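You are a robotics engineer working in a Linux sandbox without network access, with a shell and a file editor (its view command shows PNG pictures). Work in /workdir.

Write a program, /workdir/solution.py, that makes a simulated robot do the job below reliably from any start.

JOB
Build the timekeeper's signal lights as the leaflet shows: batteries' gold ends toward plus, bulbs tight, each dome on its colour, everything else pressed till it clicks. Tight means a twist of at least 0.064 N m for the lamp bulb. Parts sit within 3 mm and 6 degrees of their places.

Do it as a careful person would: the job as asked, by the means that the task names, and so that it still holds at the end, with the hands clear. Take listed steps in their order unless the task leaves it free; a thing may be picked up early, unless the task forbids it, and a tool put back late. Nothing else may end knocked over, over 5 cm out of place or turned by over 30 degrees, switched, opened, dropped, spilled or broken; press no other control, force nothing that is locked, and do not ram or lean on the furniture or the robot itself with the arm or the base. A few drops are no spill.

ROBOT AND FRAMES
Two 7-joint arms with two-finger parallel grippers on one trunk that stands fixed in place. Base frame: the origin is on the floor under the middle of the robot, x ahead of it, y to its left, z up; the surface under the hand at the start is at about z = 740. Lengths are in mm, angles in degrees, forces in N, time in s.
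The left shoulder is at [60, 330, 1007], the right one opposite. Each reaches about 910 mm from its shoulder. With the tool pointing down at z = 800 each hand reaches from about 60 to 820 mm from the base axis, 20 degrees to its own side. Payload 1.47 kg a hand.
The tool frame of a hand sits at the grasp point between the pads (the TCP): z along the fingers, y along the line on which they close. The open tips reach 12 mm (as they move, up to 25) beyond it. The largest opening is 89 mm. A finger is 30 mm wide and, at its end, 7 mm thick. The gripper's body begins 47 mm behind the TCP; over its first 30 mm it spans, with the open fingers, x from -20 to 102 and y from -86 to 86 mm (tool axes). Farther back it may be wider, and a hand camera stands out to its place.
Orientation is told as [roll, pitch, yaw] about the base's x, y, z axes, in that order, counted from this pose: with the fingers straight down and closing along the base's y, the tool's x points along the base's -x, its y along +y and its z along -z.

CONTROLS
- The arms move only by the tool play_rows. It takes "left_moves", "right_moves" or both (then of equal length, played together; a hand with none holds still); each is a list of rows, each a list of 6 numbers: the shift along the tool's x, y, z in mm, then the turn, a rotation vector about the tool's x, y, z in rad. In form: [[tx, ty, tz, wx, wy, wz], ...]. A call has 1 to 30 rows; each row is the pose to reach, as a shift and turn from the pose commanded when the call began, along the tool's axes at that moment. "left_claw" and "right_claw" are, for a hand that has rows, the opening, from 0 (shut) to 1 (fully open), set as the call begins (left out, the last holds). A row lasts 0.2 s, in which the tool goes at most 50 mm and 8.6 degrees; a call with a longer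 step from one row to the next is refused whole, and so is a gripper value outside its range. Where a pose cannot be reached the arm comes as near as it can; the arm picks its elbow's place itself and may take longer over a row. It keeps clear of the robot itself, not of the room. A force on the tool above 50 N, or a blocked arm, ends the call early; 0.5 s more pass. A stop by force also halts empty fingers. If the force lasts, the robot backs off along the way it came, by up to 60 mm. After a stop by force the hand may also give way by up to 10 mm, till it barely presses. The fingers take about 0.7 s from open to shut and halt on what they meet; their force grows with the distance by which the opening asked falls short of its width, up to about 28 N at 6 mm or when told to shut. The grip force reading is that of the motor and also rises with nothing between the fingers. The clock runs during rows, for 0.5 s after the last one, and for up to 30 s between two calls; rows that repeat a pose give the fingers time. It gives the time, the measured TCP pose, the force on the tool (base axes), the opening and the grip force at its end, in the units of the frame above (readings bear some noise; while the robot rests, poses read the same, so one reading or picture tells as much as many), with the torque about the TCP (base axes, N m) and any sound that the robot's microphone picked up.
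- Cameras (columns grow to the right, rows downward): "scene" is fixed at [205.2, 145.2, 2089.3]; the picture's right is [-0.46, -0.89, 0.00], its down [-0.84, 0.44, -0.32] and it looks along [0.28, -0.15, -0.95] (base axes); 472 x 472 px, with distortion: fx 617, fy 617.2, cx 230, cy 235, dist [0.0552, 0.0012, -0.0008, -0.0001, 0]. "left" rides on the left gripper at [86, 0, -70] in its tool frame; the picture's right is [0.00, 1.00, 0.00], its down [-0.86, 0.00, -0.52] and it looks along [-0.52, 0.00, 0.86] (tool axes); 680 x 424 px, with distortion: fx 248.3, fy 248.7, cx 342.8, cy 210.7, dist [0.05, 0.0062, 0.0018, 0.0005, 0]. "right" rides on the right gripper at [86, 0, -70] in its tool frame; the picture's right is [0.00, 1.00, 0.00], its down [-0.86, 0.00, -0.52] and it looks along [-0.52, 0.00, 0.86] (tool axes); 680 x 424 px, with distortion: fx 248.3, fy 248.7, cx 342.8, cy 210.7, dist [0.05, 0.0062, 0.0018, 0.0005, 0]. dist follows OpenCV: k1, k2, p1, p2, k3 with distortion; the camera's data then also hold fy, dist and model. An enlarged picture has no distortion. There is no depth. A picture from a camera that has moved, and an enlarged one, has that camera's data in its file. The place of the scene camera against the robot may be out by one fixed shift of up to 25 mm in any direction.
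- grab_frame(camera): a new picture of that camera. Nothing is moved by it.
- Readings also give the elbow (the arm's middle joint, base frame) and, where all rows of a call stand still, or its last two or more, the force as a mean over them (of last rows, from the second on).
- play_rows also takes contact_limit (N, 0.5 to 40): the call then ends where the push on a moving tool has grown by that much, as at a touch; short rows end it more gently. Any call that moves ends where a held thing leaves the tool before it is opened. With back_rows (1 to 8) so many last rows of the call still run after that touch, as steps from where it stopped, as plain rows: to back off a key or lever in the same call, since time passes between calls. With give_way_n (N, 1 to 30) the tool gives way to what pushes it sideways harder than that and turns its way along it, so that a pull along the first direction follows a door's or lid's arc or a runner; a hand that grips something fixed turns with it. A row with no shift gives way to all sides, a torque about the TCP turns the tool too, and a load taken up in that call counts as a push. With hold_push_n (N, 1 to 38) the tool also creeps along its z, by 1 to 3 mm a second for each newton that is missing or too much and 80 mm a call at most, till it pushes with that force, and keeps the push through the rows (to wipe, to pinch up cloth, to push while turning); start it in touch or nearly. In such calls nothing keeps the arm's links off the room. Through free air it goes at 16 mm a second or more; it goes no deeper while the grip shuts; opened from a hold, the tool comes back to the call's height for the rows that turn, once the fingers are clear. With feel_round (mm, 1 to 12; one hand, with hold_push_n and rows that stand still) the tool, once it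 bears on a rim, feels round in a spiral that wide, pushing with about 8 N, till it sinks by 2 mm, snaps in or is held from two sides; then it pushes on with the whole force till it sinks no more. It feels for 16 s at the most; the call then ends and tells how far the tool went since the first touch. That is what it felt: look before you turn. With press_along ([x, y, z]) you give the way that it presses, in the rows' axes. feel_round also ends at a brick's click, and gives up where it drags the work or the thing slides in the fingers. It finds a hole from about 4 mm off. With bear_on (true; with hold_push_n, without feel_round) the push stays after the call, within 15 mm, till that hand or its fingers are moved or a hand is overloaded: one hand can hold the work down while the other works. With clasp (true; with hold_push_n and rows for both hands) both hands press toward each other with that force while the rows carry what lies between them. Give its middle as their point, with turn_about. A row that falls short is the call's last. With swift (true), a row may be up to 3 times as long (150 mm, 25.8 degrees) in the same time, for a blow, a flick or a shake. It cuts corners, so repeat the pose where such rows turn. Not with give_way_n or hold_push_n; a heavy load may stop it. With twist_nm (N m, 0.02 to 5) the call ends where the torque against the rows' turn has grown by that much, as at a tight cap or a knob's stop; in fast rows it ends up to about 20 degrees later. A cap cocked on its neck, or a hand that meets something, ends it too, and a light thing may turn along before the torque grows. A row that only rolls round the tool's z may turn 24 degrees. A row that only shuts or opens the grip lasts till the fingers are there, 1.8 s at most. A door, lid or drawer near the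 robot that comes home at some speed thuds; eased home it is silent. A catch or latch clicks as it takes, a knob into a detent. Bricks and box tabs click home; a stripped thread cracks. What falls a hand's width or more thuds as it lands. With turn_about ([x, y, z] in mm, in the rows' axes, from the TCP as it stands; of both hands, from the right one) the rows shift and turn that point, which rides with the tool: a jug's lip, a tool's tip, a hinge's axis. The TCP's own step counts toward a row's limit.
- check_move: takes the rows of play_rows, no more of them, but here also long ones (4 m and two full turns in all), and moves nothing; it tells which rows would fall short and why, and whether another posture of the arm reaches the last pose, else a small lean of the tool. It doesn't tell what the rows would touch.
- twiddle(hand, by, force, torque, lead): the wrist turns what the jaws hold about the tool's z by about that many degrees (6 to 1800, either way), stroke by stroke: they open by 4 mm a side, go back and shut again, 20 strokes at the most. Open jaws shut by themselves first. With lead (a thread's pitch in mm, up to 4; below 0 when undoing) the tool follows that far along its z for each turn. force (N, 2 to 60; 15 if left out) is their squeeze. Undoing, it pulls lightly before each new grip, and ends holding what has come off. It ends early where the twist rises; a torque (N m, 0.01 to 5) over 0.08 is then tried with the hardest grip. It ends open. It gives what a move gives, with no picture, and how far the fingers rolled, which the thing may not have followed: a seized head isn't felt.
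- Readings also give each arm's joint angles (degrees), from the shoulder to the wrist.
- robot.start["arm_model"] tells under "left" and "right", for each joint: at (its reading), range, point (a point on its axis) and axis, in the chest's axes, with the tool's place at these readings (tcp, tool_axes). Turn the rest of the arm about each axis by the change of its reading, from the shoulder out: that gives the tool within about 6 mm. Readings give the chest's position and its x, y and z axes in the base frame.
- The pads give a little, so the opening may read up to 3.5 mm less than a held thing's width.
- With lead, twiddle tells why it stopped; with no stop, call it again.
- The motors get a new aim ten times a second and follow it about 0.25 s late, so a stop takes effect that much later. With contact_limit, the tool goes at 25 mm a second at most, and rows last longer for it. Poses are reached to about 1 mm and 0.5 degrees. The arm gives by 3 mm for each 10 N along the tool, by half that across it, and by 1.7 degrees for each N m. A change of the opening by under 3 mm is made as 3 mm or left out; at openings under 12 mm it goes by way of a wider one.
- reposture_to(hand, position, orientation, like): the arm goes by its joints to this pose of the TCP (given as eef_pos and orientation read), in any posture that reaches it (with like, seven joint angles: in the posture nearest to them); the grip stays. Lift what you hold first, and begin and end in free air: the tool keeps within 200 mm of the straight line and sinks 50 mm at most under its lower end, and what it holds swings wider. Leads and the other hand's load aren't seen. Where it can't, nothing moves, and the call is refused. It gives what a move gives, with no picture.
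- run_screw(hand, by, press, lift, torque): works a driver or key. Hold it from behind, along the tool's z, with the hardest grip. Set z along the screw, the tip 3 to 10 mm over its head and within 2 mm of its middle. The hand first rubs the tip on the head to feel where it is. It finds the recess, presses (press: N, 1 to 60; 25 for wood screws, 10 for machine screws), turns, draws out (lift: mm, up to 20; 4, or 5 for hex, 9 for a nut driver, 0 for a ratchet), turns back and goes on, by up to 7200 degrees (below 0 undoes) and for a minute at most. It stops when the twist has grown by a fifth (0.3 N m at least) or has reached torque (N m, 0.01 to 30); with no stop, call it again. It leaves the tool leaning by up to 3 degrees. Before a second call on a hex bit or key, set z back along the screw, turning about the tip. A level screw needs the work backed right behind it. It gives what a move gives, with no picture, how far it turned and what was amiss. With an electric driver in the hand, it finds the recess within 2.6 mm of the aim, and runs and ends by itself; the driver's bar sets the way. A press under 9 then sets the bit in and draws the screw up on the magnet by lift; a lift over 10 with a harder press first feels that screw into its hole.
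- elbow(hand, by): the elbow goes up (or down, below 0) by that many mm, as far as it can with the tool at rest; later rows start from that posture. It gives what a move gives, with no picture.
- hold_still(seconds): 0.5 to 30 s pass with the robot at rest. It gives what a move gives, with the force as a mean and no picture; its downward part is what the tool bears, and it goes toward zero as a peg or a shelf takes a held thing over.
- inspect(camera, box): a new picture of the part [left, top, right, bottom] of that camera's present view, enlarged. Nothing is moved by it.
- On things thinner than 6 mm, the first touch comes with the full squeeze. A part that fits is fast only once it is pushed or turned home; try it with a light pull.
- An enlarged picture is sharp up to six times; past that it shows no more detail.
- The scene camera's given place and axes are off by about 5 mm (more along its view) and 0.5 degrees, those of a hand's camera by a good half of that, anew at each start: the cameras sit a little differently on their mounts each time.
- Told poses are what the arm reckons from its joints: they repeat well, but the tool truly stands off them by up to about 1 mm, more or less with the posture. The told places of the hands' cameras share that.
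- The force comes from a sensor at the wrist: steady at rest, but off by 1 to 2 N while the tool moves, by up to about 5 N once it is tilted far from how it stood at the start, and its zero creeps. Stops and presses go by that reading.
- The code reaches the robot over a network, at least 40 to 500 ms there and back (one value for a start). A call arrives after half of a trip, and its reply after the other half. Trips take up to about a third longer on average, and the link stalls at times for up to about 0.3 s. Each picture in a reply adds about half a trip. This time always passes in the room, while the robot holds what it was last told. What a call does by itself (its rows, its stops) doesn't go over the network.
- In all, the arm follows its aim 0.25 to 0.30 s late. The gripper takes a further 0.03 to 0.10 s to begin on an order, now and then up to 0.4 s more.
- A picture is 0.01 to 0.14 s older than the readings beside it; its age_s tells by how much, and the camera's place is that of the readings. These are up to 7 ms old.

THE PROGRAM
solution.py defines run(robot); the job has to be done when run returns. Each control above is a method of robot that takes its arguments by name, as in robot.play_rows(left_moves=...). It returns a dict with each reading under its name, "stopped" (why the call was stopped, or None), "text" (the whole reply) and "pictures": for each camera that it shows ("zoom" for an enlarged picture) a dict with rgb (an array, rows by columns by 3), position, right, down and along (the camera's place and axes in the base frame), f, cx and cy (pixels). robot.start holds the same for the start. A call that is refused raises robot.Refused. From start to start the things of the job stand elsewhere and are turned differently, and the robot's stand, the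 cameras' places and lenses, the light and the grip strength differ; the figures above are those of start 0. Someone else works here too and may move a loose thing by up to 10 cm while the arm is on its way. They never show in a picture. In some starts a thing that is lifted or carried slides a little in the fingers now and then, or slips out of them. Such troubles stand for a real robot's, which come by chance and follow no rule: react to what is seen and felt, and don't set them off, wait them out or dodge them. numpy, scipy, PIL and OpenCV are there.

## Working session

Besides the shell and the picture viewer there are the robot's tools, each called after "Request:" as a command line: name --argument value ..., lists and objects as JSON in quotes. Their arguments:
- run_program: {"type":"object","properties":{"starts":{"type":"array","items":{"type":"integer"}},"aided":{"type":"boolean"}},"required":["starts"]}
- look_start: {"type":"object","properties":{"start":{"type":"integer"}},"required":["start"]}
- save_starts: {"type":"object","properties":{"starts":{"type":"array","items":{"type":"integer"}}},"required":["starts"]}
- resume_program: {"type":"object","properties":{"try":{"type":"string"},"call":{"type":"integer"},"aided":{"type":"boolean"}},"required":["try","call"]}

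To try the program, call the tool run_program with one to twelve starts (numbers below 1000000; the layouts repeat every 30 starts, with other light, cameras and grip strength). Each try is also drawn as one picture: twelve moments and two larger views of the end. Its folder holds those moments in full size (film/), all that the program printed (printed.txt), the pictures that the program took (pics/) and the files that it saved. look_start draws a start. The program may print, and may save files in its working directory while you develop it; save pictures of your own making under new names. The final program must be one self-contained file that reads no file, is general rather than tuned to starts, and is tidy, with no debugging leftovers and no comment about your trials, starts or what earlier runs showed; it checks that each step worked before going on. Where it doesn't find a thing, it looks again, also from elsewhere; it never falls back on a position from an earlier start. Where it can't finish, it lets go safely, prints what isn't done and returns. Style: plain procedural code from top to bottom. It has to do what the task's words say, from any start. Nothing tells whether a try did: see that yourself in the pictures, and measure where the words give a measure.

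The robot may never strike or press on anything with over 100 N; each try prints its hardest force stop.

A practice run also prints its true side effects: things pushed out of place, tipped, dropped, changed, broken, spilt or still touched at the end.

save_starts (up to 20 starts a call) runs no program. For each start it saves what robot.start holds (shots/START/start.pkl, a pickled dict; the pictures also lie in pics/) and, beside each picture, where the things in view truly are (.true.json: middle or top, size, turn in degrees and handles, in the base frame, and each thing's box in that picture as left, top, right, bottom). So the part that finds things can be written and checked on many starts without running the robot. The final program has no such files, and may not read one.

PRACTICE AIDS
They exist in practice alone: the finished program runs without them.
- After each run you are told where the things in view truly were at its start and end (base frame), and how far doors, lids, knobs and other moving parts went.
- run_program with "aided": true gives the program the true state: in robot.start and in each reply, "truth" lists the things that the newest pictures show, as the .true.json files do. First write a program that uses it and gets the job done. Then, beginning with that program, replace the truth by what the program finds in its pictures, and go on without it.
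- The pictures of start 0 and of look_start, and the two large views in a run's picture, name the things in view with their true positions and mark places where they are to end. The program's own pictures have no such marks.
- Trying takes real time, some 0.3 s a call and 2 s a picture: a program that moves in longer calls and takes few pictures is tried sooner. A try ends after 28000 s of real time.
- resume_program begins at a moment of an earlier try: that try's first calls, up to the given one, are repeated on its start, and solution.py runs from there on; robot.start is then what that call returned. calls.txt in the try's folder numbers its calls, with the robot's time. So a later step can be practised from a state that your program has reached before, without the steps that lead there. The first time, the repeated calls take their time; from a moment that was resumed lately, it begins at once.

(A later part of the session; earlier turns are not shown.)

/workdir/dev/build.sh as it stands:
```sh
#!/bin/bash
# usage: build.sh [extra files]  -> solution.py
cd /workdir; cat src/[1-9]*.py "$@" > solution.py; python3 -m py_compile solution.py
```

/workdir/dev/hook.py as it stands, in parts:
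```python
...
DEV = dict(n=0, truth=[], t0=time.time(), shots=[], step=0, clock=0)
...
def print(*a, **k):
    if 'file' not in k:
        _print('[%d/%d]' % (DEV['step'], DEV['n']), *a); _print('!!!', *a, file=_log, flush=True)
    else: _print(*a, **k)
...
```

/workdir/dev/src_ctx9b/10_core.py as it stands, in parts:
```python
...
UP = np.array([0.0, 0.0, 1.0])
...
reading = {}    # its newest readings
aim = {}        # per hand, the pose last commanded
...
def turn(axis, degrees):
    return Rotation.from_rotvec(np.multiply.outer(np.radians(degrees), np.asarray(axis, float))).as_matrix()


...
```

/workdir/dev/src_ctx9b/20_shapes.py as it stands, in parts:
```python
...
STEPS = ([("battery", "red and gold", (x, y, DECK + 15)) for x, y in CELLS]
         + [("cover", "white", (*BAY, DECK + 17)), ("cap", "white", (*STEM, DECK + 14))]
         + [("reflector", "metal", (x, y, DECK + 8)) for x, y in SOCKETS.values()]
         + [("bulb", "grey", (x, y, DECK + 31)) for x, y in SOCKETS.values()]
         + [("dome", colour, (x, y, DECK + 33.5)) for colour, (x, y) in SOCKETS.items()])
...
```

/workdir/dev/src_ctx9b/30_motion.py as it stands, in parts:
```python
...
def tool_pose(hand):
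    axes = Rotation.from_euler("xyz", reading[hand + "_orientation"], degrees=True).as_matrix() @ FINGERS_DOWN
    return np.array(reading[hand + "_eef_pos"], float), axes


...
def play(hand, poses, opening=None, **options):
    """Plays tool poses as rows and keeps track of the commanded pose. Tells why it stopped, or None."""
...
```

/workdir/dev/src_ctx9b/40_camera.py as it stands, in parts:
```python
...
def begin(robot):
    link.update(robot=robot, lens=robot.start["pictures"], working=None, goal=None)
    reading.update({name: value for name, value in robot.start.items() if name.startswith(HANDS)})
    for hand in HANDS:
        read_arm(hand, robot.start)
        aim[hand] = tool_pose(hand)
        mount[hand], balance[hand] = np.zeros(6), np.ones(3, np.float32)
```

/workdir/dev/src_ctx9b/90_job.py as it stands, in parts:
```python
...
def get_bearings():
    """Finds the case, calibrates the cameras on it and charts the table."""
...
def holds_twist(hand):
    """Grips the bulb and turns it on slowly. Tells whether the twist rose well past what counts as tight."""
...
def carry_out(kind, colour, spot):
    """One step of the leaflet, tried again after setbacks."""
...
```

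Request:
run_program --starts '[2022,2023,2024,2025,2026,2027,2028,2029,2030,2031,2032,2033]' --aided false

```text
start 2022: the program ran to its end; ended at 1131 s after 544 calls; force stops 0; side effects: none; picture: runs/041_start2022/film.png
truly, at the start (base frame, mm): signal case middle [573.0, -17.0, 769.0], turned -90.0 degrees; lamp reflector middle [741.0, -211.0, 748.0], turned 153.0 degrees; lamp reflector middle [527.0, -279.0, 748.0], turned 49.0 degrees; lamp reflector middle [606.0, -287.0, 748.0], turned 115.0 degrees; thick battery middle [401.0, 249.0, 753.0], turned 119.0 degrees; thick battery middle [479.0, 245.0, 753.0], turned 176.0 degrees; battery cover middle [679.0, 268.0, 756.0], turned 5.0 degrees; lamp bulb middle [502.0, -346.0, 752.0], turned 19.0 degrees; lamp bulb middle [392.0, 7.0, 752.0], turned 22.0 degrees; lamp bulb middle [738.0, -352.0, 752.0], turned 12.0 degrees; green dome middle [727.0, -98.0, 767.0], turned 23.0 degrees; amber dome middle [416.0, -228.0, 767.0], turned 30.0 degrees; red dome middle [708.0, 41.0, 767.0], turned 27.0 degrees; button cap middle [413.0, -78.0, 750.0], turned -54.0 degrees; bulb holder middle [583.0, -207.0, 750.0], turned -90.0 degrees; battery rest middle [548.0, 178.0, 745.0], turned -90.0 degrees
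truly, at the end (base frame, mm): signal case middle [572.0, -17.0, 769.0], turned -90.0 degrees; lamp reflector middle [607.0, 65.0, 786.0], turned -25.0 degrees; lamp reflector middle [606.0, -100.0, 786.0], turned 67.0 degrees; lamp reflector middle [607.0, -18.0, 786.0], turned 56.0 degrees; thick battery middle [528.0, 5.0, 793.0], turned -91.0 degrees; thick battery middle [529.0, 60.0, 793.0], turned -90.0 degrees; battery cover middle [528.0, 33.0, 795.0], turned -90.0 degrees; lamp bulb middle [606.0, -100.0, 809.0], turned -140.0 degrees; lamp bulb middle [607.0, 64.0, 809.0], turned 154.0 degrees; lamp bulb middle [606.0, -18.0, 809.0], turned -155.0 degrees; green dome middle [607.0, 64.0, 812.0], turned 43.0 degrees; amber dome middle [606.0, -18.0, 812.0], turned -53.0 degrees; red dome middle [606.0, -100.0, 812.0], turned -37.0 degrees; button cap middle [528.0, -92.0, 792.0], turned -117.0 degrees; blue club t-shirt middle [438.0, 684.0, 781.0], its own corners (two of the hem, then the upper outer ends) [[302.0, 728.0, 742.0], [438.0, 702.0, 741.0], [352.0, 607.0, 743.0], [368.0, 763.0, 741.0]], the middle of its top edge [578.0, 675.0, 749.0], 13% lying open
[0/46] Setback: the battery has slipped out
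[12/537] end clock 1131 real 2037

start 2023: the program ran to its end; ended at 994 s after 491 calls; force stops 0; side effects: none; picture: runs/041_start2023/film.png
truly, at the start (base frame, mm): signal case middle [623.0, -67.0, 769.0], turned -90.0 degrees; lamp reflector middle [478.0, -277.0, 748.0], turned 162.0 degrees; lamp reflector middle [393.0, -321.0, 748.0], turned -139.0 degrees; lamp reflector middle [763.0, -39.0, 748.0], turned -166.0 degrees; thick battery middle [431.0, 130.0, 753.0], turned -57.0 degrees; thick battery middle [740.0, 233.0, 753.0], turned -141.0 degrees; battery cover middle [463.0, 218.0, 756.0], turned 13.0 degrees; lamp bulb middle [764.0, -220.0, 752.0], turned -129.0 degrees; lamp bulb middle [444.0, -90.0, 752.0], turned 171.0 degrees; lamp bulb middle [666.0, -472.0, 752.0], turned 117.0 degrees; green dome middle [620.0, -353.0, 767.0], turned -26.0 degrees; amber dome middle [801.0, -371.0, 767.0], turned 25.0 degrees; red dome middle [721.0, 155.0, 767.0], turned -89.0 degrees; button cap middle [491.0, 48.0, 750.0], turned 179.0 degrees; bulb holder middle [633.0, -257.0, 750.0], turned -90.0 degrees; battery rest middle [598.0, 128.0, 745.0], turned -90.0 degrees
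truly, at the end (base frame, mm): signal case middle [622.0, -67.0, 769.0], turned -90.0 degrees; lamp reflector middle [656.0, 15.0, 786.0], turned -1.0 degrees; lamp reflector middle [657.0, -148.0, 786.0], turned -171.0 degrees; thick battery middle [578.0, 11.0, 793.0], turned -90.0 degrees; thick battery middle [578.0, -44.0, 793.0], turned -90.0 degrees; battery cover middle [578.0, -17.0, 795.0], turned -90.0 degrees; lamp bulb middle [656.0, -148.0, 809.0], turned -145.0 degrees; lamp bulb middle [656.0, -66.0, 809.0], turned 68.0 degrees; green dome middle [656.0, 16.0, 812.0], turned 65.0 degrees; amber dome middle [656.0, -66.0, 812.0], turned -61.0 degrees; red dome middle [656.0, -148.0, 812.0], turned -167.0 degrees; button cap middle [578.0, -142.0, 792.0], turned 73.0 degrees; blue club t-shirt middle [488.0, 634.0, 781.0], its own corners (two of the hem, then the upper outer ends) [[352.0, 678.0, 742.0], [488.0, 652.0, 741.0], [402.0, 557.0, 743.0], [418.0, 713.0, 741.0]], the middle of its top edge [628.0, 625.0, 749.0], 13% lying open
[12/490] end clock 994 real 1853

start 2024: the program ran to its end; ended at 1078 s after 477 calls; force stops 0; side effects: none; picture: runs/041_start2024/film.png
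truly, at the start (base frame, mm): signal case middle [584.0, -25.0, 769.0], turned -89.0 degrees; lamp reflector middle [718.0, -332.0, 748.0], turned -92.0 degrees; lamp reflector middle [737.0, -219.0, 748.0], turned 70.0 degrees; lamp reflector middle [541.0, -299.0, 748.0], turned 17.0 degrees; thick battery middle [434.0, 221.0, 753.0], turned 80.0 degrees; thick battery middle [711.0, 53.0, 753.0], turned 117.0 degrees; battery cover middle [758.0, 272.0, 756.0], turned 78.0 degrees; lamp bulb middle [619.0, -432.0, 752.0], turned -93.0 degrees; lamp bulb middle [316.0, -89.0, 752.0], turned 169.0 degrees; lamp bulb middle [447.0, -278.0, 752.0], turned -107.0 degrees; green dome middle [717.0, -20.0, 773.0], turned -176.0 degrees; amber dome middle [720.0, -135.0, 773.0], turned 172.0 degrees; red dome middle [437.0, 21.0, 767.0], turned 127.0 degrees; button cap middle [485.0, 273.0, 750.0], turned -176.0 degrees; battery rest middle [548.0, 178.0, 745.0], turned -90.0 degrees; bulb holder middle [583.0, -207.0, 750.0], turned -90.0 degrees
truly, at the end (base frame, mm): signal case middle [584.0, -25.0, 769.0], turned -89.0 degrees; lamp reflector middle [618.0, -25.0, 786.0], turned 105.0 degrees; lamp reflector middle [616.0, 57.0, 786.0], turned -154.0 degrees; lamp reflector middle [620.0, -107.0, 786.0], turned -115.0 degrees; thick battery middle [538.0, 51.0, 793.0], turned -89.0 degrees; thick battery middle [540.0, -4.0, 793.0], turned -88.0 degrees; battery cover middle [539.0, 24.0, 795.0], turned -89.0 degrees; lamp bulb middle [620.0, -106.0, 809.0], turned -146.0 degrees; lamp bulb middle [616.0, 57.0, 809.0], turned -139.0 degrees; lamp bulb middle [618.0, -24.0, 809.0], turned -141.0 degrees; green dome middle [616.0, 57.0, 812.0], turned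 -173.0 degrees; amber dome middle [618.0, -24.0, 812.0], turned -109.0 degrees; red dome middle [620.0, -106.0, 812.0], turned -74.0 degrees; button cap middle [542.0, -101.0, 792.0], turned 125.0 degrees; blue club t-shirt middle [438.0, 684.0, 781.0], its own corners (two of the hem, then the upper outer ends) [[302.0, 728.0, 742.0], [438.0, 702.0, 741.0], [352.0, 607.0, 743.0], [368.0, 763.0, 741.0]], the middle of its top edge [578.0, 675.0, 749.0], 13% lying open
[12/437] Setback: the dome is not between the fingers
[12/475] end clock 1078 real 1968

start 2025: the program ran to its end; ended at 1040 s after 494 calls; force stops 0; side effects: none; picture: runs/041_start2025/film.png
truly, at the start (base frame, mm): signal case middle [573.0, -67.0, 769.0], turned -90.0 degrees; lamp reflector middle [471.0, -437.0, 748.0], turned -60.0 degrees; lamp reflector middle [448.0, -214.0, 748.0], turned 1.0 degrees; lamp reflector middle [724.0, -55.0, 748.0], turned -128.0 degrees; thick battery middle [467.0, 221.0, 753.0], turned 115.0 degrees; thick battery middle [412.0, -91.0, 753.0], turned -121.0 degrees; battery cover middle [613.0, 306.0, 756.0], turned -6.0 degrees; lamp bulb middle [349.0, -283.0, 752.0], turned -72.0 degrees; lamp bulb middle [289.0, -187.0, 752.0], turned 108.0 degrees; lamp bulb middle [694.0, -377.0, 752.0], turned 175.0 degrees; green dome middle [619.0, 220.0, 767.0], turned -31.0 degrees; amber dome middle [722.0, -206.0, 767.0], turned -17.0 degrees; red dome middle [414.0, 58.0, 767.0], turned 140.0 degrees; button cap middle [740.0, 241.0, 750.0], turned 70.0 degrees; bulb holder middle [583.0, -257.0, 750.0], turned -90.0 degrees; battery rest middle [548.0, 128.0, 745.0], turned -90.0 degrees
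truly, at the end (base frame, mm): signal case middle [570.0, -69.0, 769.0], turned -91.0 degrees; lamp reflector middle [606.0, 12.0, 786.0], turned -60.0 degrees; thick battery middle [527.0, -45.0, 793.0], turned -91.0 degrees; thick battery middle [528.0, 10.0, 793.0], turned -91.0 degrees; battery cover middle [528.0, -18.0, 795.0], turned -91.0 degrees; lamp bulb middle [606.0, 13.0, 809.0], turned -51.0 degrees; green dome middle [606.0, 13.0, 812.0], turned 59.0 degrees; amber dome middle [604.0, -69.0, 812.0], turned -40.0 degrees; red dome middle [603.0, -151.0, 812.0], turned -62.0 degrees; button cap middle [525.0, -143.0, 792.0], turned -81.0 degrees; blue club t-shirt middle [438.0, 634.0, 781.0], its own corners (two of the hem, then the upper outer ends) [[302.0, 678.0, 742.0], [438.0, 652.0, 741.0], [352.0, 557.0, 743.0], [368.0, 713.0, 741.0]], the middle of its top edge [578.0, 625.0, 749.0], 13% lying open
[12/492] end clock 1040 real 1963

start 2026: the program ran to its end; ended at 990 s after 501 calls; force stops 0; side effects: none; picture: runs/041_start2026/film.png
truly, at the start (base frame, mm): signal case middle [623.0, -17.0, 769.0], turned -90.0 degrees; lamp reflector middle [384.0, -195.0, 748.0], turned 21.0 degrees; lamp reflector middle [468.0, -111.0, 748.0], turned 8.0 degrees; lamp reflector middle [691.0, -374.0, 748.0], turned -112.0 degrees; thick battery middle [596.0, 233.0, 753.0], turned 20.0 degrees; thick battery middle [436.0, 40.0, 753.0], turned 94.0 degrees; battery cover middle [746.0, 355.0, 756.0], turned -79.0 degrees; lamp bulb middle [614.0, -369.0, 752.0], turned -58.0 degrees; lamp bulb middle [495.0, -8.0, 752.0], turned 94.0 degrees; lamp bulb middle [436.0, -44.0, 752.0], turned 22.0 degrees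; green dome middle [786.0, 11.0, 773.0], turned -167.0 degrees; amber dome middle [819.0, -257.0, 767.0], turned 0.0 degrees; red dome middle [751.0, 183.0, 767.0], turned -61.0 degrees; button cap middle [418.0, 180.0, 750.0], turned 134.0 degrees; bulb holder middle [633.0, -207.0, 750.0], turned -90.0 degrees; battery rest middle [598.0, 178.0, 745.0], turned -90.0 degrees
truly, at the end (base frame, mm): signal case middle [622.0, -17.0, 769.0], turned -90.0 degrees; lamp reflector middle [655.0, -99.0, 786.0], turned 171.0 degrees; lamp reflector middle [657.0, 64.0, 786.0], turned -17.0 degrees; lamp reflector middle [656.0, -18.0, 786.0], turned 161.0 degrees; thick battery middle [578.0, 6.0, 793.0], turned -90.0 degrees; thick battery middle [579.0, 60.0, 793.0], turned -91.0 degrees; battery cover middle [579.0, 33.0, 795.0], turned -90.0 degrees; lamp bulb middle [656.0, -17.0, 809.0], turned -142.0 degrees; lamp bulb middle [656.0, -99.0, 809.0], turned -159.0 degrees; lamp bulb middle [657.0, 65.0, 809.0], turned 159.0 degrees; green dome middle [657.0, 65.0, 812.0], turned -152.0 degrees; amber dome middle [656.0, -17.0, 812.0], turned -61.0 degrees; red dome middle [656.0, -99.0, 812.0], turned -151.0 degrees; button cap middle [578.0, -92.0, 792.0], turned 98.0 degrees; blue club t-shirt middle [488.0, 684.0, 781.0], its own corners (two of the hem, then the upper outer ends) [[352.0, 728.0, 742.0], [488.0, 702.0, 741.0], [402.0, 607.0, 743.0], [418.0, 763.0, 741.0]], the middle of its top edge [628.0, 675.0, 749.0], 13% lying open
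[4/181] Setback: the reflector is not between the fingers
[12/499] end clock 990 real 1760

start 2027: the program ran to its end; ended at 933 s after 483 calls; force stops 0; side effects: none; picture: runs/041_start2027/film.png
truly, at the start (base frame, mm): signal case middle [574.0, -67.0, 769.0], turned -89.0 degrees; lamp reflector middle [372.0, -363.0, 748.0], turned 25.0 degrees; lamp reflector middle [699.0, -411.0, 748.0], turned -104.0 degrees; lamp reflector middle [453.0, -203.0, 748.0], turned 177.0 degrees; thick battery middle [720.0, 138.0, 753.0], turned 118.0 degrees; thick battery middle [424.0, 132.0, 753.0], turned -88.0 degrees; battery cover middle [607.0, 330.0, 756.0], turned 167.0 degrees; lamp bulb middle [342.0, -209.0, 752.0], turned 132.0 degrees; lamp bulb middle [433.0, -273.0, 752.0], turned -163.0 degrees; lamp bulb middle [528.0, -410.0, 752.0], turned 113.0 degrees; green dome middle [708.0, -119.0, 773.0], turned -177.0 degrees; amber dome middle [727.0, -223.0, 767.0], turned -42.0 degrees; red dome middle [382.0, -72.0, 767.0], turned -41.0 degrees; button cap middle [646.0, 241.0, 750.0], turned -29.0 degrees; bulb holder middle [583.0, -257.0, 750.0], turned -90.0 degrees; battery rest middle [548.0, 128.0, 745.0], turned -90.0 degrees
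truly, at the end (base frame, mm): signal case middle [573.0, -68.0, 769.0], turned -89.0 degrees; lamp reflector middle [607.0, -66.0, 786.0], turned -103.0 degrees; lamp reflector middle [606.0, 14.0, 786.0], turned 58.0 degrees; thick battery middle [528.0, 9.0, 793.0], turned -89.0 degrees; thick battery middle [529.0, -46.0, 793.0], turned -89.0 degrees; battery cover middle [528.0, -18.0, 795.0], turned 91.0 degrees; lamp bulb middle [606.0, 15.0, 809.0], turned -153.0 degrees; lamp bulb middle [607.0, -67.0, 809.0], turned -139.0 degrees; green dome middle [606.0, 15.0, 812.0], turned -36.0 degrees; amber dome middle [607.0, -67.0, 812.0], turned -104.0 degrees; red dome middle [608.0, -149.0, 812.0], turned -164.0 degrees; button cap middle [530.0, -143.0, 792.0], turned 170.0 degrees; blue club t-shirt middle [438.0, 634.0, 781.0], its own corners (two of the hem, then the upper outer ends) [[302.0, 678.0, 742.0], [438.0, 652.0, 741.0], [352.0, 557.0, 743.0], [368.0, 713.0, 741.0]], the middle of its top edge [578.0, 625.0, 749.0], 13% lying open
[1/72] Setback: the battery is not between the fingers
[12/482] end clock 932 real 1790

start 2028: the program ran to its end; ended at 1080 s after 512 calls; force stops 0; side effects: none; picture: runs/041_start2028/film.png
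truly, at the start (base frame, mm): signal case middle [428.0, -68.0, 769.0], turned -86.0 degrees; lamp reflector middle [688.0, -395.0, 748.0], turned -83.0 degrees; lamp reflector middle [606.0, -123.0, 748.0], turned 72.0 degrees; lamp reflector middle [740.0, -285.0, 748.0], turned -159.0 degrees; thick battery middle [703.0, 127.0, 753.0], turned -34.0 degrees; thick battery middle [596.0, -45.0, 753.0], turned 65.0 degrees; battery cover middle [527.0, 316.0, 756.0], turned -86.0 degrees; lamp bulb middle [677.0, -173.0, 752.0], turned 74.0 degrees; lamp bulb middle [597.0, -387.0, 752.0], turned -32.0 degrees; lamp bulb middle [739.0, -159.0, 752.0], turned -90.0 degrees; green dome middle [724.0, -45.0, 767.0], turned -98.0 degrees; amber dome middle [709.0, 39.0, 767.0], turned 114.0 degrees; red dome middle [792.0, 245.0, 767.0], turned 126.0 degrees; button cap middle [558.0, 35.0, 750.0], turned 96.0 degrees; battery rest middle [548.0, 128.0, 745.0], turned -90.0 degrees; bulb holder middle [583.0, -257.0, 750.0], turned -90.0 degrees
truly, at the end (base frame, mm): signal case middle [429.0, -68.0, 769.0], turned -86.0 degrees; lamp reflector middle [468.0, -148.0, 786.0], turned -137.0 degrees; lamp reflector middle [457.0, 17.0, 786.0], turned -14.0 degrees; lamp reflector middle [463.0, -66.0, 786.0], turned 88.0 degrees; thick battery middle [380.0, 6.0, 793.0], turned -86.0 degrees; thick battery middle [384.0, -48.0, 793.0], turned -87.0 degrees; battery cover middle [382.0, -21.0, 795.0], turned 94.0 degrees; lamp bulb middle [463.0, -66.0, 809.0], turned -1.0 degrees; lamp bulb middle [457.0, 16.0, 809.0], turned -15.0 degrees; lamp bulb middle [468.0, -147.0, 809.0], turned 42.0 degrees; green dome middle [457.0, 16.0, 812.0], turned 3.0 degrees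; amber dome middle [463.0, -66.0, 812.0], turned -26.0 degrees; red dome middle [468.0, -147.0, 812.0], turned -123.0 degrees; button cap middle [390.0, -146.0, 792.0], turned -41.0 degrees; blue club t-shirt middle [438.0, 634.0, 781.0], its own corners (two of the hem, then the upper outer ends) [[302.0, 678.0, 742.0], [438.0, 652.0, 741.0], [352.0, 557.0, 743.0], [368.0, 713.0, 741.0]], the middle of its top edge [578.0, 625.0, 749.0], 13% lying open
[3/138] Setback: the cap is not between the fingers
[12/511] end clock 1080 real 2043

start 2029: the program ran to its end; ended at 1033 s after 517 calls; force stops 0; side effects: none; picture: runs/041_start2029/film.png
truly, at the start (base frame, mm): signal case middle [573.0, 33.0, 769.0], turned -90.0 degrees; lamp reflector middle [428.0, 23.0, 748.0], turned 71.0 degrees; lamp reflector middle [370.0, -229.0, 748.0], turned -105.0 degrees; lamp reflector middle [630.0, -280.0, 748.0], turned -171.0 degrees; thick battery middle [439.0, 164.0, 753.0], turned -37.0 degrees; thick battery middle [583.0, 330.0, 753.0], turned -137.0 degrees; battery cover middle [709.0, 256.0, 756.0], turned 25.0 degrees; lamp bulb middle [438.0, -244.0, 752.0], turned 130.0 degrees; lamp bulb middle [400.0, -135.0, 752.0], turned -25.0 degrees; lamp bulb middle [722.0, 56.0, 752.0], turned -79.0 degrees; green dome middle [710.0, -26.0, 767.0], turned 32.0 degrees; amber dome middle [729.0, -149.0, 767.0], turned -120.0 degrees; red dome middle [726.0, 146.0, 767.0], turned -31.0 degrees; button cap middle [380.0, 233.0, 750.0], turned 157.0 degrees; bulb holder middle [583.0, -157.0, 750.0], turned -90.0 degrees; battery rest middle [548.0, 228.0, 745.0], turned -90.0 degrees
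truly, at the end (base frame, mm): signal case middle [570.0, 32.0, 769.0], turned -90.0 degrees; lamp reflector middle [604.0, 114.0, 786.0], turned -33.0 degrees; lamp reflector middle [605.0, -49.0, 786.0], turned -93.0 degrees; lamp reflector middle [603.0, 32.0, 786.0], turned 26.0 degrees; thick battery middle [526.0, 109.0, 793.0], turned -89.0 degrees; thick battery middle [526.0, 54.0, 793.0], turned -90.0 degrees; battery cover middle [526.0, 81.0, 795.0], turned -89.0 degrees; lamp bulb middle [604.0, 114.0, 809.0], turned -127.0 degrees; lamp bulb middle [605.0, -50.0, 809.0], turned -144.0 degrees; lamp bulb middle [604.0, 32.0, 809.0], turned -110.0 degrees; green dome middle [604.0, 114.0, 812.0], turned 61.0 degrees; amber dome middle [604.0, 32.0, 812.0], turned -38.0 degrees; red dome middle [605.0, -50.0, 812.0], turned -135.0 degrees; button cap middle [527.0, -44.0, 792.0], turned 16.0 degrees; blue club t-shirt middle [438.0, 734.0, 781.0], its own corners (two of the hem, then the upper outer ends) [[302.0, 778.0, 742.0], [438.0, 752.0, 741.0], [352.0, 657.0, 743.0], [368.0, 813.0, 741.0]], the middle of its top edge [578.0, 725.0, 749.0], 13% lying open
[6/212] Setback: the reflector is not between the fingers
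[12/514] end clock 1033 real 1809

start 2030: the program ran to its end; ended at 1098 s after 508 calls; force stops 0; side effects: none; picture: runs/041_start2030/film.png
truly, at the start (base frame, mm): signal case middle [580.0, 89.0, 769.0], turned -92.0 degrees; lamp reflector middle [717.0, -52.0, 748.0], turned -69.0 degrees; lamp reflector middle [396.0, -3.0, 748.0], turned -57.0 degrees; lamp reflector middle [469.0, -180.0, 748.0], turned -104.0 degrees; thick battery middle [445.0, 99.0, 753.0], turned 137.0 degrees; thick battery middle [389.0, 309.0, 753.0], turned 49.0 degrees; battery cover middle [655.0, 396.0, 756.0], turned -163.0 degrees; lamp bulb middle [570.0, -197.0, 752.0], turned -113.0 degrees; lamp bulb middle [332.0, -93.0, 752.0], turned 114.0 degrees; lamp bulb middle [724.0, -192.0, 752.0], turned -23.0 degrees; green dome middle [665.0, 295.0, 767.0], turned 176.0 degrees; amber dome middle [725.0, 46.0, 767.0], turned 137.0 degrees; red dome middle [626.0, 483.0, 767.0], turned 5.0 degrees; button cap middle [360.0, 163.0, 750.0], turned 112.0 degrees; battery rest middle [548.0, 278.0, 745.0], turned -90.0 degrees; bulb holder middle [583.0, -107.0, 750.0], turned -90.0 degrees
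truly, at the end (base frame, mm): signal case middle [580.0, 89.0, 769.0], turned -92.0 degrees; lamp reflector middle [614.0, 87.0, 786.0], turned -91.0 degrees; lamp reflector middle [616.0, 169.0, 786.0], turned -46.0 degrees; thick battery middle [538.0, 167.0, 793.0], turned -92.0 degrees; thick battery middle [537.0, 113.0, 793.0], turned -92.0 degrees; battery cover middle [537.0, 140.0, 795.0], turned 88.0 degrees; lamp bulb middle [616.0, 169.0, 809.0], turned -130.0 degrees; lamp bulb middle [614.0, 88.0, 809.0], turned 171.0 degrees; lamp bulb middle [611.0, 6.0, 809.0], turned -142.0 degrees; green dome middle [616.0, 169.0, 812.0], turned 21.0 degrees; amber dome middle [614.0, 88.0, 812.0], turned -129.0 degrees; red dome middle [611.0, 6.0, 812.0], turned -107.0 degrees; button cap middle [534.0, 15.0, 792.0], turned 150.0 degrees; blue club t-shirt middle [438.0, 784.0, 781.0], its own corners (two of the hem, then the upper outer ends) [[302.0, 828.0, 742.0], [438.0, 802.0, 741.0], [352.0, 707.0, 743.0], [368.0, 863.0, 741.0]], the middle of its top edge [578.0, 775.0, 749.0], 13% lying open
[12/508] end clock 1098 real 1937

start 2031: the program ran to its end; ended at 1078 s after 540 calls; force stops 0; side effects: none; picture: runs/041_start2031/film.png
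truly, at the start (base frame, mm): signal case middle [670.0, 121.0, 769.0], turned -88.0 degrees; lamp reflector middle [598.0, -256.0, 748.0], turned -83.0 degrees; lamp reflector middle [852.0, -126.0, 748.0], turned -35.0 degrees; lamp reflector middle [544.0, -15.0, 748.0], turned -73.0 degrees; thick battery middle [674.0, 449.0, 753.0], turned 111.0 degrees; thick battery middle [821.0, 128.0, 753.0], turned -55.0 degrees; battery cover middle [790.0, 320.0, 756.0], turned -159.0 degrees; lamp bulb middle [540.0, 173.0, 752.0], turned -104.0 degrees; lamp bulb middle [472.0, 118.0, 752.0], turned 118.0 degrees; lamp bulb middle [485.0, -80.0, 752.0], turned -3.0 degrees; green dome middle [763.0, 438.0, 767.0], turned 161.0 degrees; amber dome middle [415.0, 7.0, 767.0], turned -62.0 degrees; red dome middle [454.0, 279.0, 767.0], turned 80.0 degrees; button cap middle [552.0, 342.0, 750.0], turned 15.0 degrees; battery rest middle [648.0, 328.0, 745.0], turned -90.0 degrees; bulb holder middle [683.0, -57.0, 750.0], turned -90.0 degrees
truly, at the end (base frame, mm): signal case middle [669.0, 121.0, 769.0], turned -88.0 degrees; lamp reflector middle [703.0, 123.0, 786.0], turned -174.0 degrees; lamp reflector middle [700.0, 204.0, 786.0], turned -132.0 degrees; thick battery middle [624.0, 142.0, 793.0], turned -88.0 degrees; battery cover middle [623.0, 170.0, 795.0], turned -88.0 degrees; lamp bulb middle [706.0, 40.0, 809.0], turned 127.0 degrees; lamp bulb middle [700.0, 204.0, 809.0], turned 174.0 degrees; lamp bulb middle [703.0, 122.0, 809.0], turned 175.0 degrees; green dome middle [700.0, 204.0, 812.0], turned 69.0 degrees; amber dome middle [703.0, 122.0, 812.0], turned -118.0 degrees; red dome middle [706.0, 40.0, 812.0], turned -132.0 degrees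; button cap middle [628.0, 45.0, 792.0], turned -121.0 degrees
[5/197] Setback: the fingers did not close on the reflector
[12/539] end clock 1078 real 1980

start 2032: the program ran to its end; ended at 1172 s after 526 calls; force stops 0; side effects: none; picture: runs/041_start2032/film.png
truly, at the start (base frame, mm): signal case middle [573.0, -67.0, 769.0], turned -90.0 degrees; lamp reflector middle [416.0, -311.0, 748.0], turned 14.0 degrees; lamp reflector middle [571.0, -385.0, 748.0], turned -58.0 degrees; lamp reflector middle [443.0, -224.0, 748.0], turned 12.0 degrees; thick battery middle [530.0, 143.0, 758.0], turned -83.0 degrees; thick battery middle [689.0, -32.0, 753.0], turned -105.0 degrees; battery cover middle [728.0, 297.0, 756.0], turned 11.0 degrees; lamp bulb middle [720.0, -109.0, 752.0], turned 173.0 degrees; lamp bulb middle [770.0, -306.0, 752.0], turned 46.0 degrees; lamp bulb middle [347.0, -250.0, 752.0], turned -93.0 degrees; green dome middle [435.0, -127.0, 767.0], turned 170.0 degrees; amber dome middle [741.0, -206.0, 767.0], turned 27.0 degrees; red dome middle [742.0, 92.0, 767.0], turned 5.0 degrees; button cap middle [663.0, 175.0, 750.0], turned -27.0 degrees; bulb holder middle [583.0, -257.0, 750.0], turned -90.0 degrees; battery rest middle [498.0, 166.0, 745.0], turned -88.0 degrees
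truly, at the end (base frame, mm): signal case middle [573.0, -67.0, 769.0], turned -90.0 degrees; lamp reflector middle [607.0, -150.0, 786.0], turned -134.0 degrees; lamp reflector middle [607.0, -67.0, 786.0], turned -174.0 degrees; lamp reflector middle [607.0, 15.0, 786.0], turned -137.0 degrees; thick battery middle [529.0, -44.0, 793.0], turned -90.0 degrees; thick battery middle [529.0, 10.0, 793.0], turned -90.0 degrees; battery cover middle [529.0, -17.0, 795.0], turned -90.0 degrees; lamp bulb middle [607.0, -149.0, 809.0], turned -149.0 degrees; lamp bulb middle [607.0, 15.0, 809.0], turned -142.0 degrees; lamp bulb middle [607.0, -67.0, 809.0], turned -139.0 degrees; green dome middle [607.0, 15.0, 812.0], turned 56.0 degrees; amber dome middle [607.0, -67.0, 812.0], turned 139.0 degrees; red dome middle [607.0, -149.0, 812.0], turned -47.0 degrees; button cap middle [529.0, -142.0, 792.0], turned -100.0 degrees; blue club t-shirt middle [438.0, 634.0, 781.0], its own corners (two of the hem, then the upper outer ends) [[302.0, 678.0, 742.0], [438.0, 652.0, 741.0], [352.0, 557.0, 743.0], [368.0, 713.0, 741.0]], the middle of its top edge [578.0, 625.0, 749.0], 13% lying open
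[12/524] end clock 1172 real 2070

start 2033: the program ran to its end; ended at 952 s after 474 calls; force stops 0; side effects: none; picture: runs/041_start2033/film.png
truly, at the start (base frame, mm): signal case middle [586.0, 70.0, 769.0], turned -87.0 degrees; lamp reflector middle [421.0, -219.0, 748.0], turned -56.0 degrees; lamp reflector middle [353.0, -79.0, 748.0], turned -165.0 degrees; lamp reflector middle [538.0, -316.0, 748.0], turned 110.0 degrees; thick battery middle [486.0, 431.0, 753.0], turned 2.0 degrees; thick battery middle [680.0, 298.0, 753.0], turned -116.0 degrees; battery cover middle [629.0, 452.0, 756.0], turned 102.0 degrees; lamp bulb middle [507.0, -185.0, 752.0], turned -77.0 degrees; lamp bulb middle [407.0, 122.0, 752.0], turned 52.0 degrees; lamp bulb middle [709.0, -219.0, 752.0], turned 15.0 degrees; green dome middle [742.0, 70.0, 767.0], turned -75.0 degrees; amber dome middle [593.0, -187.0, 767.0], turned -14.0 degrees; red dome middle [744.0, 209.0, 773.0], turned -168.0 degrees; button cap middle [746.0, 327.0, 750.0], turned -41.0 degrees; battery rest middle [548.0, 278.0, 745.0], turned -90.0 degrees; bulb holder middle [583.0, -107.0, 750.0], turned -90.0 degrees
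truly, at the end (base frame, mm): signal case middle [585.0, 69.0, 769.0], turned -87.0 degrees; lamp reflector middle [619.0, 71.0, 786.0], turned 142.0 degrees; lamp reflector middle [615.0, 152.0, 786.0], turned 92.0 degrees; lamp reflector middle [624.0, -11.0, 786.0], turned -17.0 degrees; thick battery middle [537.0, 144.0, 793.0], turned -87.0 degrees; thick battery middle [540.0, 89.0, 793.0], turned -86.0 degrees; battery cover middle [538.0, 117.0, 795.0], turned 93.0 degrees; lamp bulb middle [619.0, 71.0, 809.0], turned -138.0 degrees; lamp bulb middle [614.0, 153.0, 809.0], turned -68.0 degrees; lamp bulb middle [624.0, -11.0, 809.0], turned -150.0 degrees; green dome middle [614.0, 153.0, 812.0], turned 63.0 degrees; amber dome middle [619.0, 71.0, 812.0], turned -116.0 degrees; red dome middle [624.0, -11.0, 812.0], turned 148.0 degrees; button cap middle [545.0, -8.0, 792.0], turned 128.0 degrees; blue club t-shirt middle [438.0, 784.0, 781.0], its own corners (two of the hem, then the upper outer ends) [[302.0, 828.0, 742.0], [438.0, 802.0, 741.0], [352.0, 707.0, 743.0], [368.0, 863.0, 741.0]], the middle of its top edge [578.0, 775.0, 749.0], 13% lying open
[12/472] end clock 952 real 1737
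```

```bash
cd /workdir; for d in runs/041_start*; do echo "$d snaps $(grep -c "heard: .*\(snap\|click\)" $d/log.txt) twists: $(grep "holds_twist" $d/log.txt | grep "stopped" | sed 's/.*T.: \(\[[^]]*\]\).*/\1/' | tr '\n' ' ') maxF $(python3 - <<EOF
import re,math
m=0
for l in open('$d/log.txt'):
    g=re.search(r' F\[([^\]]*)\]',l)
    if g: m=max(m,math.sqrt(sum(float(x)**2 for x in g.group(1).split())))
print(round(m))
EOF
)"; done; grep "holds_twist" runs/041_start2025/log.txt | cut -c1-330 | head -4
```

```text
runs/041_start2022 snaps 7 twists: [0.03, -0.01, -0.01] [0.03, 0.01, -0.01] [-0.02, -0.02, 0.08]  maxF 28
runs/041_start2023 snaps 7 twists: [-0.03, 0.0, -0.1] [-0.05, -0.08, -0.1] [0.01, -0.04, -0.07]  maxF 28
runs/041_start2024 snaps 7 twists: [0.03, -0.04, -0.1] [-0.01, -0.1, -0.1] [0.0, -0.08, -0.02]  maxF 38
runs/041_start2025 snaps 7 twists: [0.08, 0.0, -0.02] [0.08, 0.03, -0.06] [-0.02, 0.02, 0.01]  maxF 27
runs/041_start2026 snaps 7 twists: [0.11, 0.08, -0.01] [-0.07, 0.05, -0.02] [-0.12, 0.08, -0.09]  maxF 28
runs/041_start2027 snaps 7 twists: [0.04, 0.06, -0.04] [0.02, 0.06, -0.06] [-0.02, 0.05, -0.03]  maxF 38
runs/041_start2028 snaps 7 twists: [0.02, 0.12, -0.1] [-0.09, 0.18, 0.0] [-0.14, 0.09, -0.03]  maxF 28
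runs/041_start2029 snaps 7 twists: [-0.06, -0.06, 0.09] [-0.1, -0.05, -0.05] [-0.03, -0.08, 0.0]  maxF 39
runs/041_start2030 snaps 7 twists: [0.02, 0.04, 0.02] [0.04, 0.06, -0.07] [0.02, -0.11, -0.1]  maxF 28
runs/041_start2031 snaps 7 twists: [-0.06, 0.0, 0.01] [0.02, 0.0, -0.06] [-0.02, -0.01, -0.08]  maxF 28
runs/041_start2032 snaps 7 twists: [0.04, 0.04, -0.07] [0.05, 0.01, 0.01] [0.02, 0.0, -0.01]  maxF 37
runs/041_start2033 snaps 7 twists: [0.02, -0.07, -0.06] [-0.05, 0.0, -0.08] [-0.02, -0.02, -0.04]  maxF 27
  #255 508s screw_tight/holds_twist play r [606.4  15.8 826.5] F[ 0.  -0.2  0.3] op 27.3 {'T': [0.03, -0.01, -0.01]}  J34,43,-2,77,1,59,25
  #256 509s screw_tight/holds_twist play r [606.4  15.8 826.4] F[ 0.  -0.4  0.3] op 27.3 {'T': [0.08, 0.0, -0.02]} ['stopped in row 3 (right hand): the torque grew by the amount asked; the commanded pose is now the measured one'] J34,43,-2,77,1,59,26
  #257 511s screw_tight/holds_twist play r [606.4  15.8 826.5] F[ 0.1 -0.4  0. ] op 42.0 {'T': [0.06, 0.01, 0.01]}  J34,43,-2,77,1,59,26
  #291 620s screw_tight/holds_twist play r [606.7 -65.8 826.1] F[ 0.1 -0.4  0.4] op 27.3 {'T': [0.06, 0.01, 0.03]}  J37,35,-14,92,10,52,102
```

```bash
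cd /workdir; dev/build.sh; python3 - <<'EOF'
import ast, re, collections
s = open('solution.py').read(); t = ast.parse(s)
names = collections.Counter(re.findall(r'[A-Za-z_]\w*', s))
for n in t.body:
    if isinstance(n, (ast.FunctionDef, ast.ClassDef)) and names[n.name] < 2: print('unused', n.name)
    if isinstance(n, ast.Assign):
        for x in n.targets:
            if isinstance(x, ast.Name) and names[x.id] < 2: print('unused', x.id)
for f in ast.walk(t):
    if isinstance(f, ast.FunctionDef):
        loads = {x.id for x in ast.walk(f) if isinstance(x, ast.Name) and isinstance(x.ctx, ast.Load)}
        stores = {x.id for x in ast.walk(f) if isinstance(x, ast.Name) and isinstance(x.ctx, ast.Store)} | {a.arg for a in f.args.args}
        u = [x for x in stores - loads if x != '_']
        if u: print('in', f.name, 'unused', u)
print(len(s.split('\n')), 'lines')
EOF
grep -n "open(\|pickle\|truth\|print(\|import " solution.py; echo; grep -n "#" solution.py | grep -v -- "-----" | cut -c1-150
```

```text
2049 lines
7:import itertools
8:import math
10:import cv2
11:import numpy as np
12:from scipy.optimize import least_squares
13:from scipy.spatial.transform import Rotation
2020:            print("Setback:", trouble)
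2032:        print("The hand could not be parked:", trouble)
2046:        print("Stopped:", trouble)
2047:        print("Not done:", ", ".join(step[0] for step in left_to_do))

26:link = {}       # the robot
27:reading = {}    # its newest readings
28:aim = {}        # per hand, the pose last commanded
29:arm = {}        # per hand, the arm's joints with all angles at zero
30:mount = {}      # per hand, the correction of its camera's place
31:balance = {}    # per hand, the gains that take out its camera's colour cast
32:held = {}       # per hand, the part that it holds and that part's pose in the tool's frame
165:# Each kind of part, about its middle, with z toward its top (a battery's: toward its gold end):
166:# its body in convex pieces, half its size, the height at which it is gripped, how far past that the finger tips
167:# may reach (best first), how it can rest (a tilt, a roll and its middle's height; the usual way first),
168:# how it may be propped up, and the edge of the hollow in its underside, if that is what tells its ends apart.
190:# Places on the case, in its own frame: the origin lies under its middle on the floor.
196:# The leaflet's steps: each part's kind and colour, and where its middle sits in the end.
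538:MIRRORED_EDGE = 0.15    # what an edge of any colour counts for on a part that looks like its background
851:        mask |= (likeness(view, "grey") > 0.35) & (likeness(view, "table") < 0.2)     # white in the shade
1069:KNOWN_EDGE = 0.3    # what an edge counts for that is hidden or belongs to something else
1171:HOVER = {"battery": 32, "cover": 42, "cap": 26, "reflector": 32, "bulb": 32, "dome": 70}    # clear over the seat
1312:        plan["cost"] += 4 * RELAY_COST      # It must be propped up in a way that the picture did not tell.
1359:SURVEYS = ((0, 230), (45, 340), (-55, 120), (-20, 460))    # how far ahead and aside the cameras go
1566:# How a held part may have slid: how far down, and by what pitch.
1628:        if pitch and end_on:    # Seen along its axis, a round part's outline tells nothing of its pitch.
1913:            part["seat"] = None     # It is to be taken up and set in anew.
```

```bash
cd /workdir; cat dev/x_bulb.py; grep -l "x_bulb\|BULB" runs/*/solution.py runs/*/log.txt 2>/dev/null | head; echo; grep -h "twid" runs/041_start202[2-5]/log.txt | cut -c1-330 | head -12; echo; grep -h "holds_twist" runs/04[1]*/log.txt runs/038*/log.txt | grep -o "stopped in row [0-9]*" | sort | uniq -c
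```

```text
def run(robot):
    begin(robot)
    get_bearings()
    # leaflet look
    b=world['blocks'][-1]
    try:
        travel('right',(np.array([620.,b[0][1],980.]),tilted(0,75)))
        for i,box in enumerate([(120,0,560,274)]):
            v=picture_of('right',place((b[0],b[1]),lattice([-90],(-210,210),(-160,160))),5); cv2.imwrite('leaf.png',v['rgb'][...,::-1])
            v=picture_of('right',place((b[0],b[1]),lattice([-90],(-70,210),(-60,60))),5); cv2.imwrite('leaf2.png',v['rgb'][...,::-1])
    except Setback as e: print(e)
    carry_out(*STEPS[5])
    carry_out(*STEPS[8])
    hand=link['working']
    part=[p for p in world['parts'] if p['seat']==STEPS[8][2]][0]
    p,R=raised(part['pose'],24)[0],aim[hand][1]
    j7=reading[hand+'_joint angles'][6]
    print('j7',j7)
    move(hand,raised((p,R),30),step=10)
    travel(hand,raised((p,R@turn(UP,j7-60 if False else 0)),50))
    move(hand,(p,aim[hand][1]),step=4,contact_limit=6)
    play(hand,[aim[hand]]*4,0)
    r=call('hold_still',seconds=1); print('zero',reading[hand+'_ft_torque'],reading[hand+'_ft_force'],reading[hand+'_finger_force'])
    out=[]
    for k in range(30):
        play(hand,[(aim[hand][0],aim[hand][1]@turn(UP,3))]*3)
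        out.append((3*k+3,reading[hand+'_ft_torque'][2]))
    print(out)
runs/020_start0/solution.py
runs/020_start10/solution.py
runs/020_start11/solution.py
runs/020_start12/solution.py
runs/020_start13/solution.py
runs/020_start14/solution.py
runs/020_start4/solution.py
runs/020_start9/solution.py
runs/020_start4/log.txt
runs/020_start9/log.txt

  #294 604s <module>/screw_tight twid l [606.   64.8 828.6] F[ 0.   0.  -0.3] op 41.2  ['fingers rolled: 670.0', 'strokes: 6', 'stopped: the twist at the wrist rose to the torque asked for'] J4,37,27,91,-19,55,-106
  #334 721s <module>/screw_tight twid r [607.1 -18.  826.8] F[ 0.  -0.1 -0.1] op 41.2  ['fingers rolled: 670.0', 'strokes: 6', 'stopped: the twist at the wrist rose to the torque asked for'] J40,40,-13,84,11,56,106
  #373 827s <module>/screw_tight twid r [606.3 -99.9 828.2] F[-0.2  0.2 -0.1] op 41.2  ['fingers rolled: 679.0', 'strokes: 6', 'stopped: the twist at the wrist rose to the torque asked for'] J34,33,-14,95,10,52,100
  #257 491s <module>/screw_tight twid r [655.8  16.  828.2] F[-0.1  0.1  0.1] op 41.2  ['fingers rolled: 658.0', 'strokes: 6', 'stopped: the twist at the wrist rose to the torque asked for'] J37,55,-12,57,11,69,105
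  #303 643s <module>/screw_tight twid r [655.5 -66.  827.1] F[-0.4  0.1  0.1] op 41.2  ['fingers rolled: 722.0', 'strokes: 6', 'stopped: the twist at the wrist rose to the torque asked for'] J22,44,2,76,-2,59,39
  #360 779s <module>/screw_tight twid r [ 655.9 -147.8  828.3] F[-0.3  0.1  0.1] op 41.2  ['fingers rolled: 658.0', 'strokes: 6', 'stopped: the twist at the wrist rose to the torque asked for'] J29,39,-16,85,12,57,105
  #275 618s <module>/screw_tight twid r [616.1  57.7 827.7] F[-0.3  0.2  0.2] op 41.2  ['fingers rolled: 659.0', 'strokes: 6', 'stopped: the twist at the wrist rose to the torque asked for'] J42,52,-13,63,11,66,111
  #313 734s <module>/screw_tight twid r [618.1 -25.2 828.3] F[-0.2  0.3 -0.3] op 41.2  ['fingers rolled: 669.0', 'strokes: 6', 'stopped: the twist at the wrist rose to the torque asked for'] J38,42,-13,80,10,59,105
  #351 846s <module>/screw_tight twid r [ 619.9 -107.3  827.8] F[-0.6  0.2  0.2] op 41.2  ['fingers rolled: 670.0', 'strokes: 6', 'stopped: the twist at the wrist rose to the torque asked for'] J35,35,-16,92,11,54,111
  #254 506s <module>/screw_tight twid r [606.4  15.8 826.4] F[ 0.2 -0.3  0.1] op 41.1  ['fingers rolled: 708.0', 'strokes: 6', 'stopped: the twist at the wrist rose to the torque asked for'] J34,43,-2,77,1,59,25
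  #290 618s <module>/screw_tight twid r [606.7 -65.8 826.1] F[ 0.4 -0.4  0.2] op 40.7  ['fingers rolled: 680.0', 'strokes: 6', 'stopped: the twist at the wrist rose to the torque asked for'] J37,35,-14,92,10,52,102
  #356 796s <module>/screw_tight twid r [ 602.4 -150.   826.3] F[ 0.5 -0.1 -0.2] op 41.1  ['fingers rolled: 670.0', 'strokes: 6', 'stopped: the twist at the wrist rose to the torque asked for'] J32,29,-16,102,11,49,110

      2 stopped in row 2
     34 stopped in row 3
     32 stopped in row 4
      1 stopped in row 6
```

```bash
cd /workdir; grep "STEP 7" runs/041_start2025/log.txt; cat > /tmp/x_tw.py <<'EOF'
RESUME=('041_start2025', 7, 8)
def _mean_tz(hand, n=12):
    v = []
    for _ in range(n):
        call('hold_still', seconds=0.5); v.append(reading[hand + '_ft_torque'][2])
    return '%.3f+-%.3f' % (np.mean(v), np.std(v) / math.sqrt(n))
_call2 = call
def call(control, **a):
    if control == 'twiddle' and not DEV.get('ctl'):
        DEV['ctl'] = 1
        print('loose bulb passes the check:', holds_twist(a['hand']), holds_twist(a['hand']))
        r = _call2(control, **a); hand = a['hand']; aim[hand] = tool_pose(hand)
        print('twiddle', r['stopped'])
        print('tight bulb passes the check:', holds_twist(hand))
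        print('open', _mean_tz(hand))
        play(hand, [aim[hand]] * 4, 0)
        print('gripped', _mean_tz(hand))
        p, R = aim[hand]
        for ang in (1, 2, 3, 5, 0, -1, -2, -3, -5, -8, -12):
            play(hand, [(p, R @ turn(UP, ang))] * 3)
            print('turn', ang, _mean_tz(hand, 8))
        play(hand, [aim[hand]] * 4, 42)
        return _call2(control, **a)
    return _call2(control, **a)
EOF
dev/build.sh dev/hook.py /tmp/x_tw.py
```

```text
STEP 7 bulb grey call 221 real 876
```

Request:
resume_program --try "041_start2025" --call 221 --aided true

```text
start 2025: the program ran to its end; ended at 690 s after 174 calls; force stops 0; side effects: none; picture: runs/042_start2025/film.png
truly, at the start (base frame, mm): signal case middle [573.0, -67.0, 769.0], turned -90.0 degrees; lamp reflector middle [471.0, -437.0, 748.0], turned -60.0 degrees; lamp reflector middle [448.0, -214.0, 748.0], turned 1.0 degrees; lamp reflector middle [724.0, -55.0, 748.0], turned -128.0 degrees; thick battery middle [467.0, 221.0, 753.0], turned 115.0 degrees; thick battery middle [412.0, -91.0, 753.0], turned -121.0 degrees; battery cover middle [613.0, 306.0, 756.0], turned -6.0 degrees; lamp bulb middle [349.0, -283.0, 752.0], turned -72.0 degrees; lamp bulb middle [289.0, -187.0, 752.0], turned 108.0 degrees; lamp bulb middle [694.0, -377.0, 752.0], turned 175.0 degrees; green dome middle [619.0, 220.0, 767.0], turned -31.0 degrees; amber dome middle [722.0, -206.0, 767.0], turned -17.0 degrees; red dome middle [414.0, 58.0, 767.0], turned 140.0 degrees; button cap middle [740.0, 241.0, 750.0], turned 70.0 degrees; bulb holder middle [583.0, -257.0, 750.0], turned -90.0 degrees; battery rest middle [548.0, 128.0, 745.0], turned -90.0 degrees
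truly, at the end (base frame, mm): signal case middle [573.0, -67.0, 769.0], turned -90.0 degrees; lamp reflector middle [607.0, -67.0, 786.0], turned 104.0 degrees; lamp reflector middle [607.0, 14.0, 786.0], turned -59.0 degrees; lamp reflector middle [607.0, -150.0, 786.0], turned -161.0 degrees; thick battery middle [529.0, -45.0, 793.0], turned -90.0 degrees; thick battery middle [529.0, 10.0, 793.0], turned -90.0 degrees; battery cover middle [529.0, -17.0, 795.0], turned -90.0 degrees; lamp bulb middle [349.0, -283.0, 752.0], turned -72.0 degrees; lamp bulb middle [289.0, -187.0, 752.0], turned 108.0 degrees; lamp bulb middle [607.0, 15.0, 809.0], turned -54.0 degrees; green dome middle [619.0, 220.0, 767.0], turned -31.0 degrees; amber dome middle [722.0, -206.0, 767.0], turned -17.0 degrees; red dome middle [414.0, 58.0, 767.0], turned 140.0 degrees; button cap middle [529.0, -142.0, 792.0], turned -79.0 degrees; battery rest middle [548.0, 128.0, 745.0], turned -90.0 degrees; leaflet middle [888.0, -69.0, 873.0], turned -89.0 degrees
[7/259] loose bulb passes the check: False False
[7/260] twiddle the twist at the wrist rose to the torque asked for
[7/263] tight bulb passes the check: True
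[7/275] open 0.020+-0.000
[7/288] gripped 0.028+-0.001
[7/297] turn 1 0.096+-0.004
[7/306] turn 2 0.090+-0.003
[7/315] turn 3 0.098+-0.004
[7/324] turn 5 0.091+-0.003
[7/333] turn 0 -0.073+-0.002
[7/342] turn -1 -0.081+-0.002
[7/351] turn -2 -0.069+-0.003
[7/360] turn -3 -0.061+-0.002
[7/369] turn -5 -0.050+-0.002
[7/378] turn -8 -0.039+-0.002
[7/387] turn -12 -0.010+-0.000
[7/393] end clock 690 real 696
```

```bash
cd /workdir; cat > dev/x_tight.py <<'EOF'
# measures the torque needed to undo a bulb right after the normal tightening
def _tz(hand, n=2):
    v = []
    for _ in range(n):
        call('hold_still', seconds=0.5); v.append(reading[hand + '_ft_torque'][2])
    return np.mean(v)
_ht = holds_twist
def holds_twist(hand):
    ok = _ht(hand)
    if ok:
        z0 = _tz(hand, 3)
        play(hand, [aim[hand]] * 4, 0)
        z1 = _tz(hand, 3); force = reading[hand + '_finger_force']
        p, R = aim[hand]; out = []
        for ang in (-0.5, -1, -1.5, -2, -3, -4, -6, -8, -12, -16, -20, -26, -32):
            play(hand, [(p, R @ turn(UP, ang))] * 3)
            out.append(_tz(hand))
        print('grip %.0f open %.3f gripped %.3f undoing (from open)' % (force, z0, z1), ' '.join('%.3f' % (z0 - x) for x in out))
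        play(hand, [aim[hand]] * 4, 42)
    return ok
def run(robot):
    begin(robot); get_bearings()
    for k in (7, 9): carry_out(*STEPS[k])
EOF
dev/build.sh dev/hook.py dev/x_tight.py
```

```text
(no output)
```

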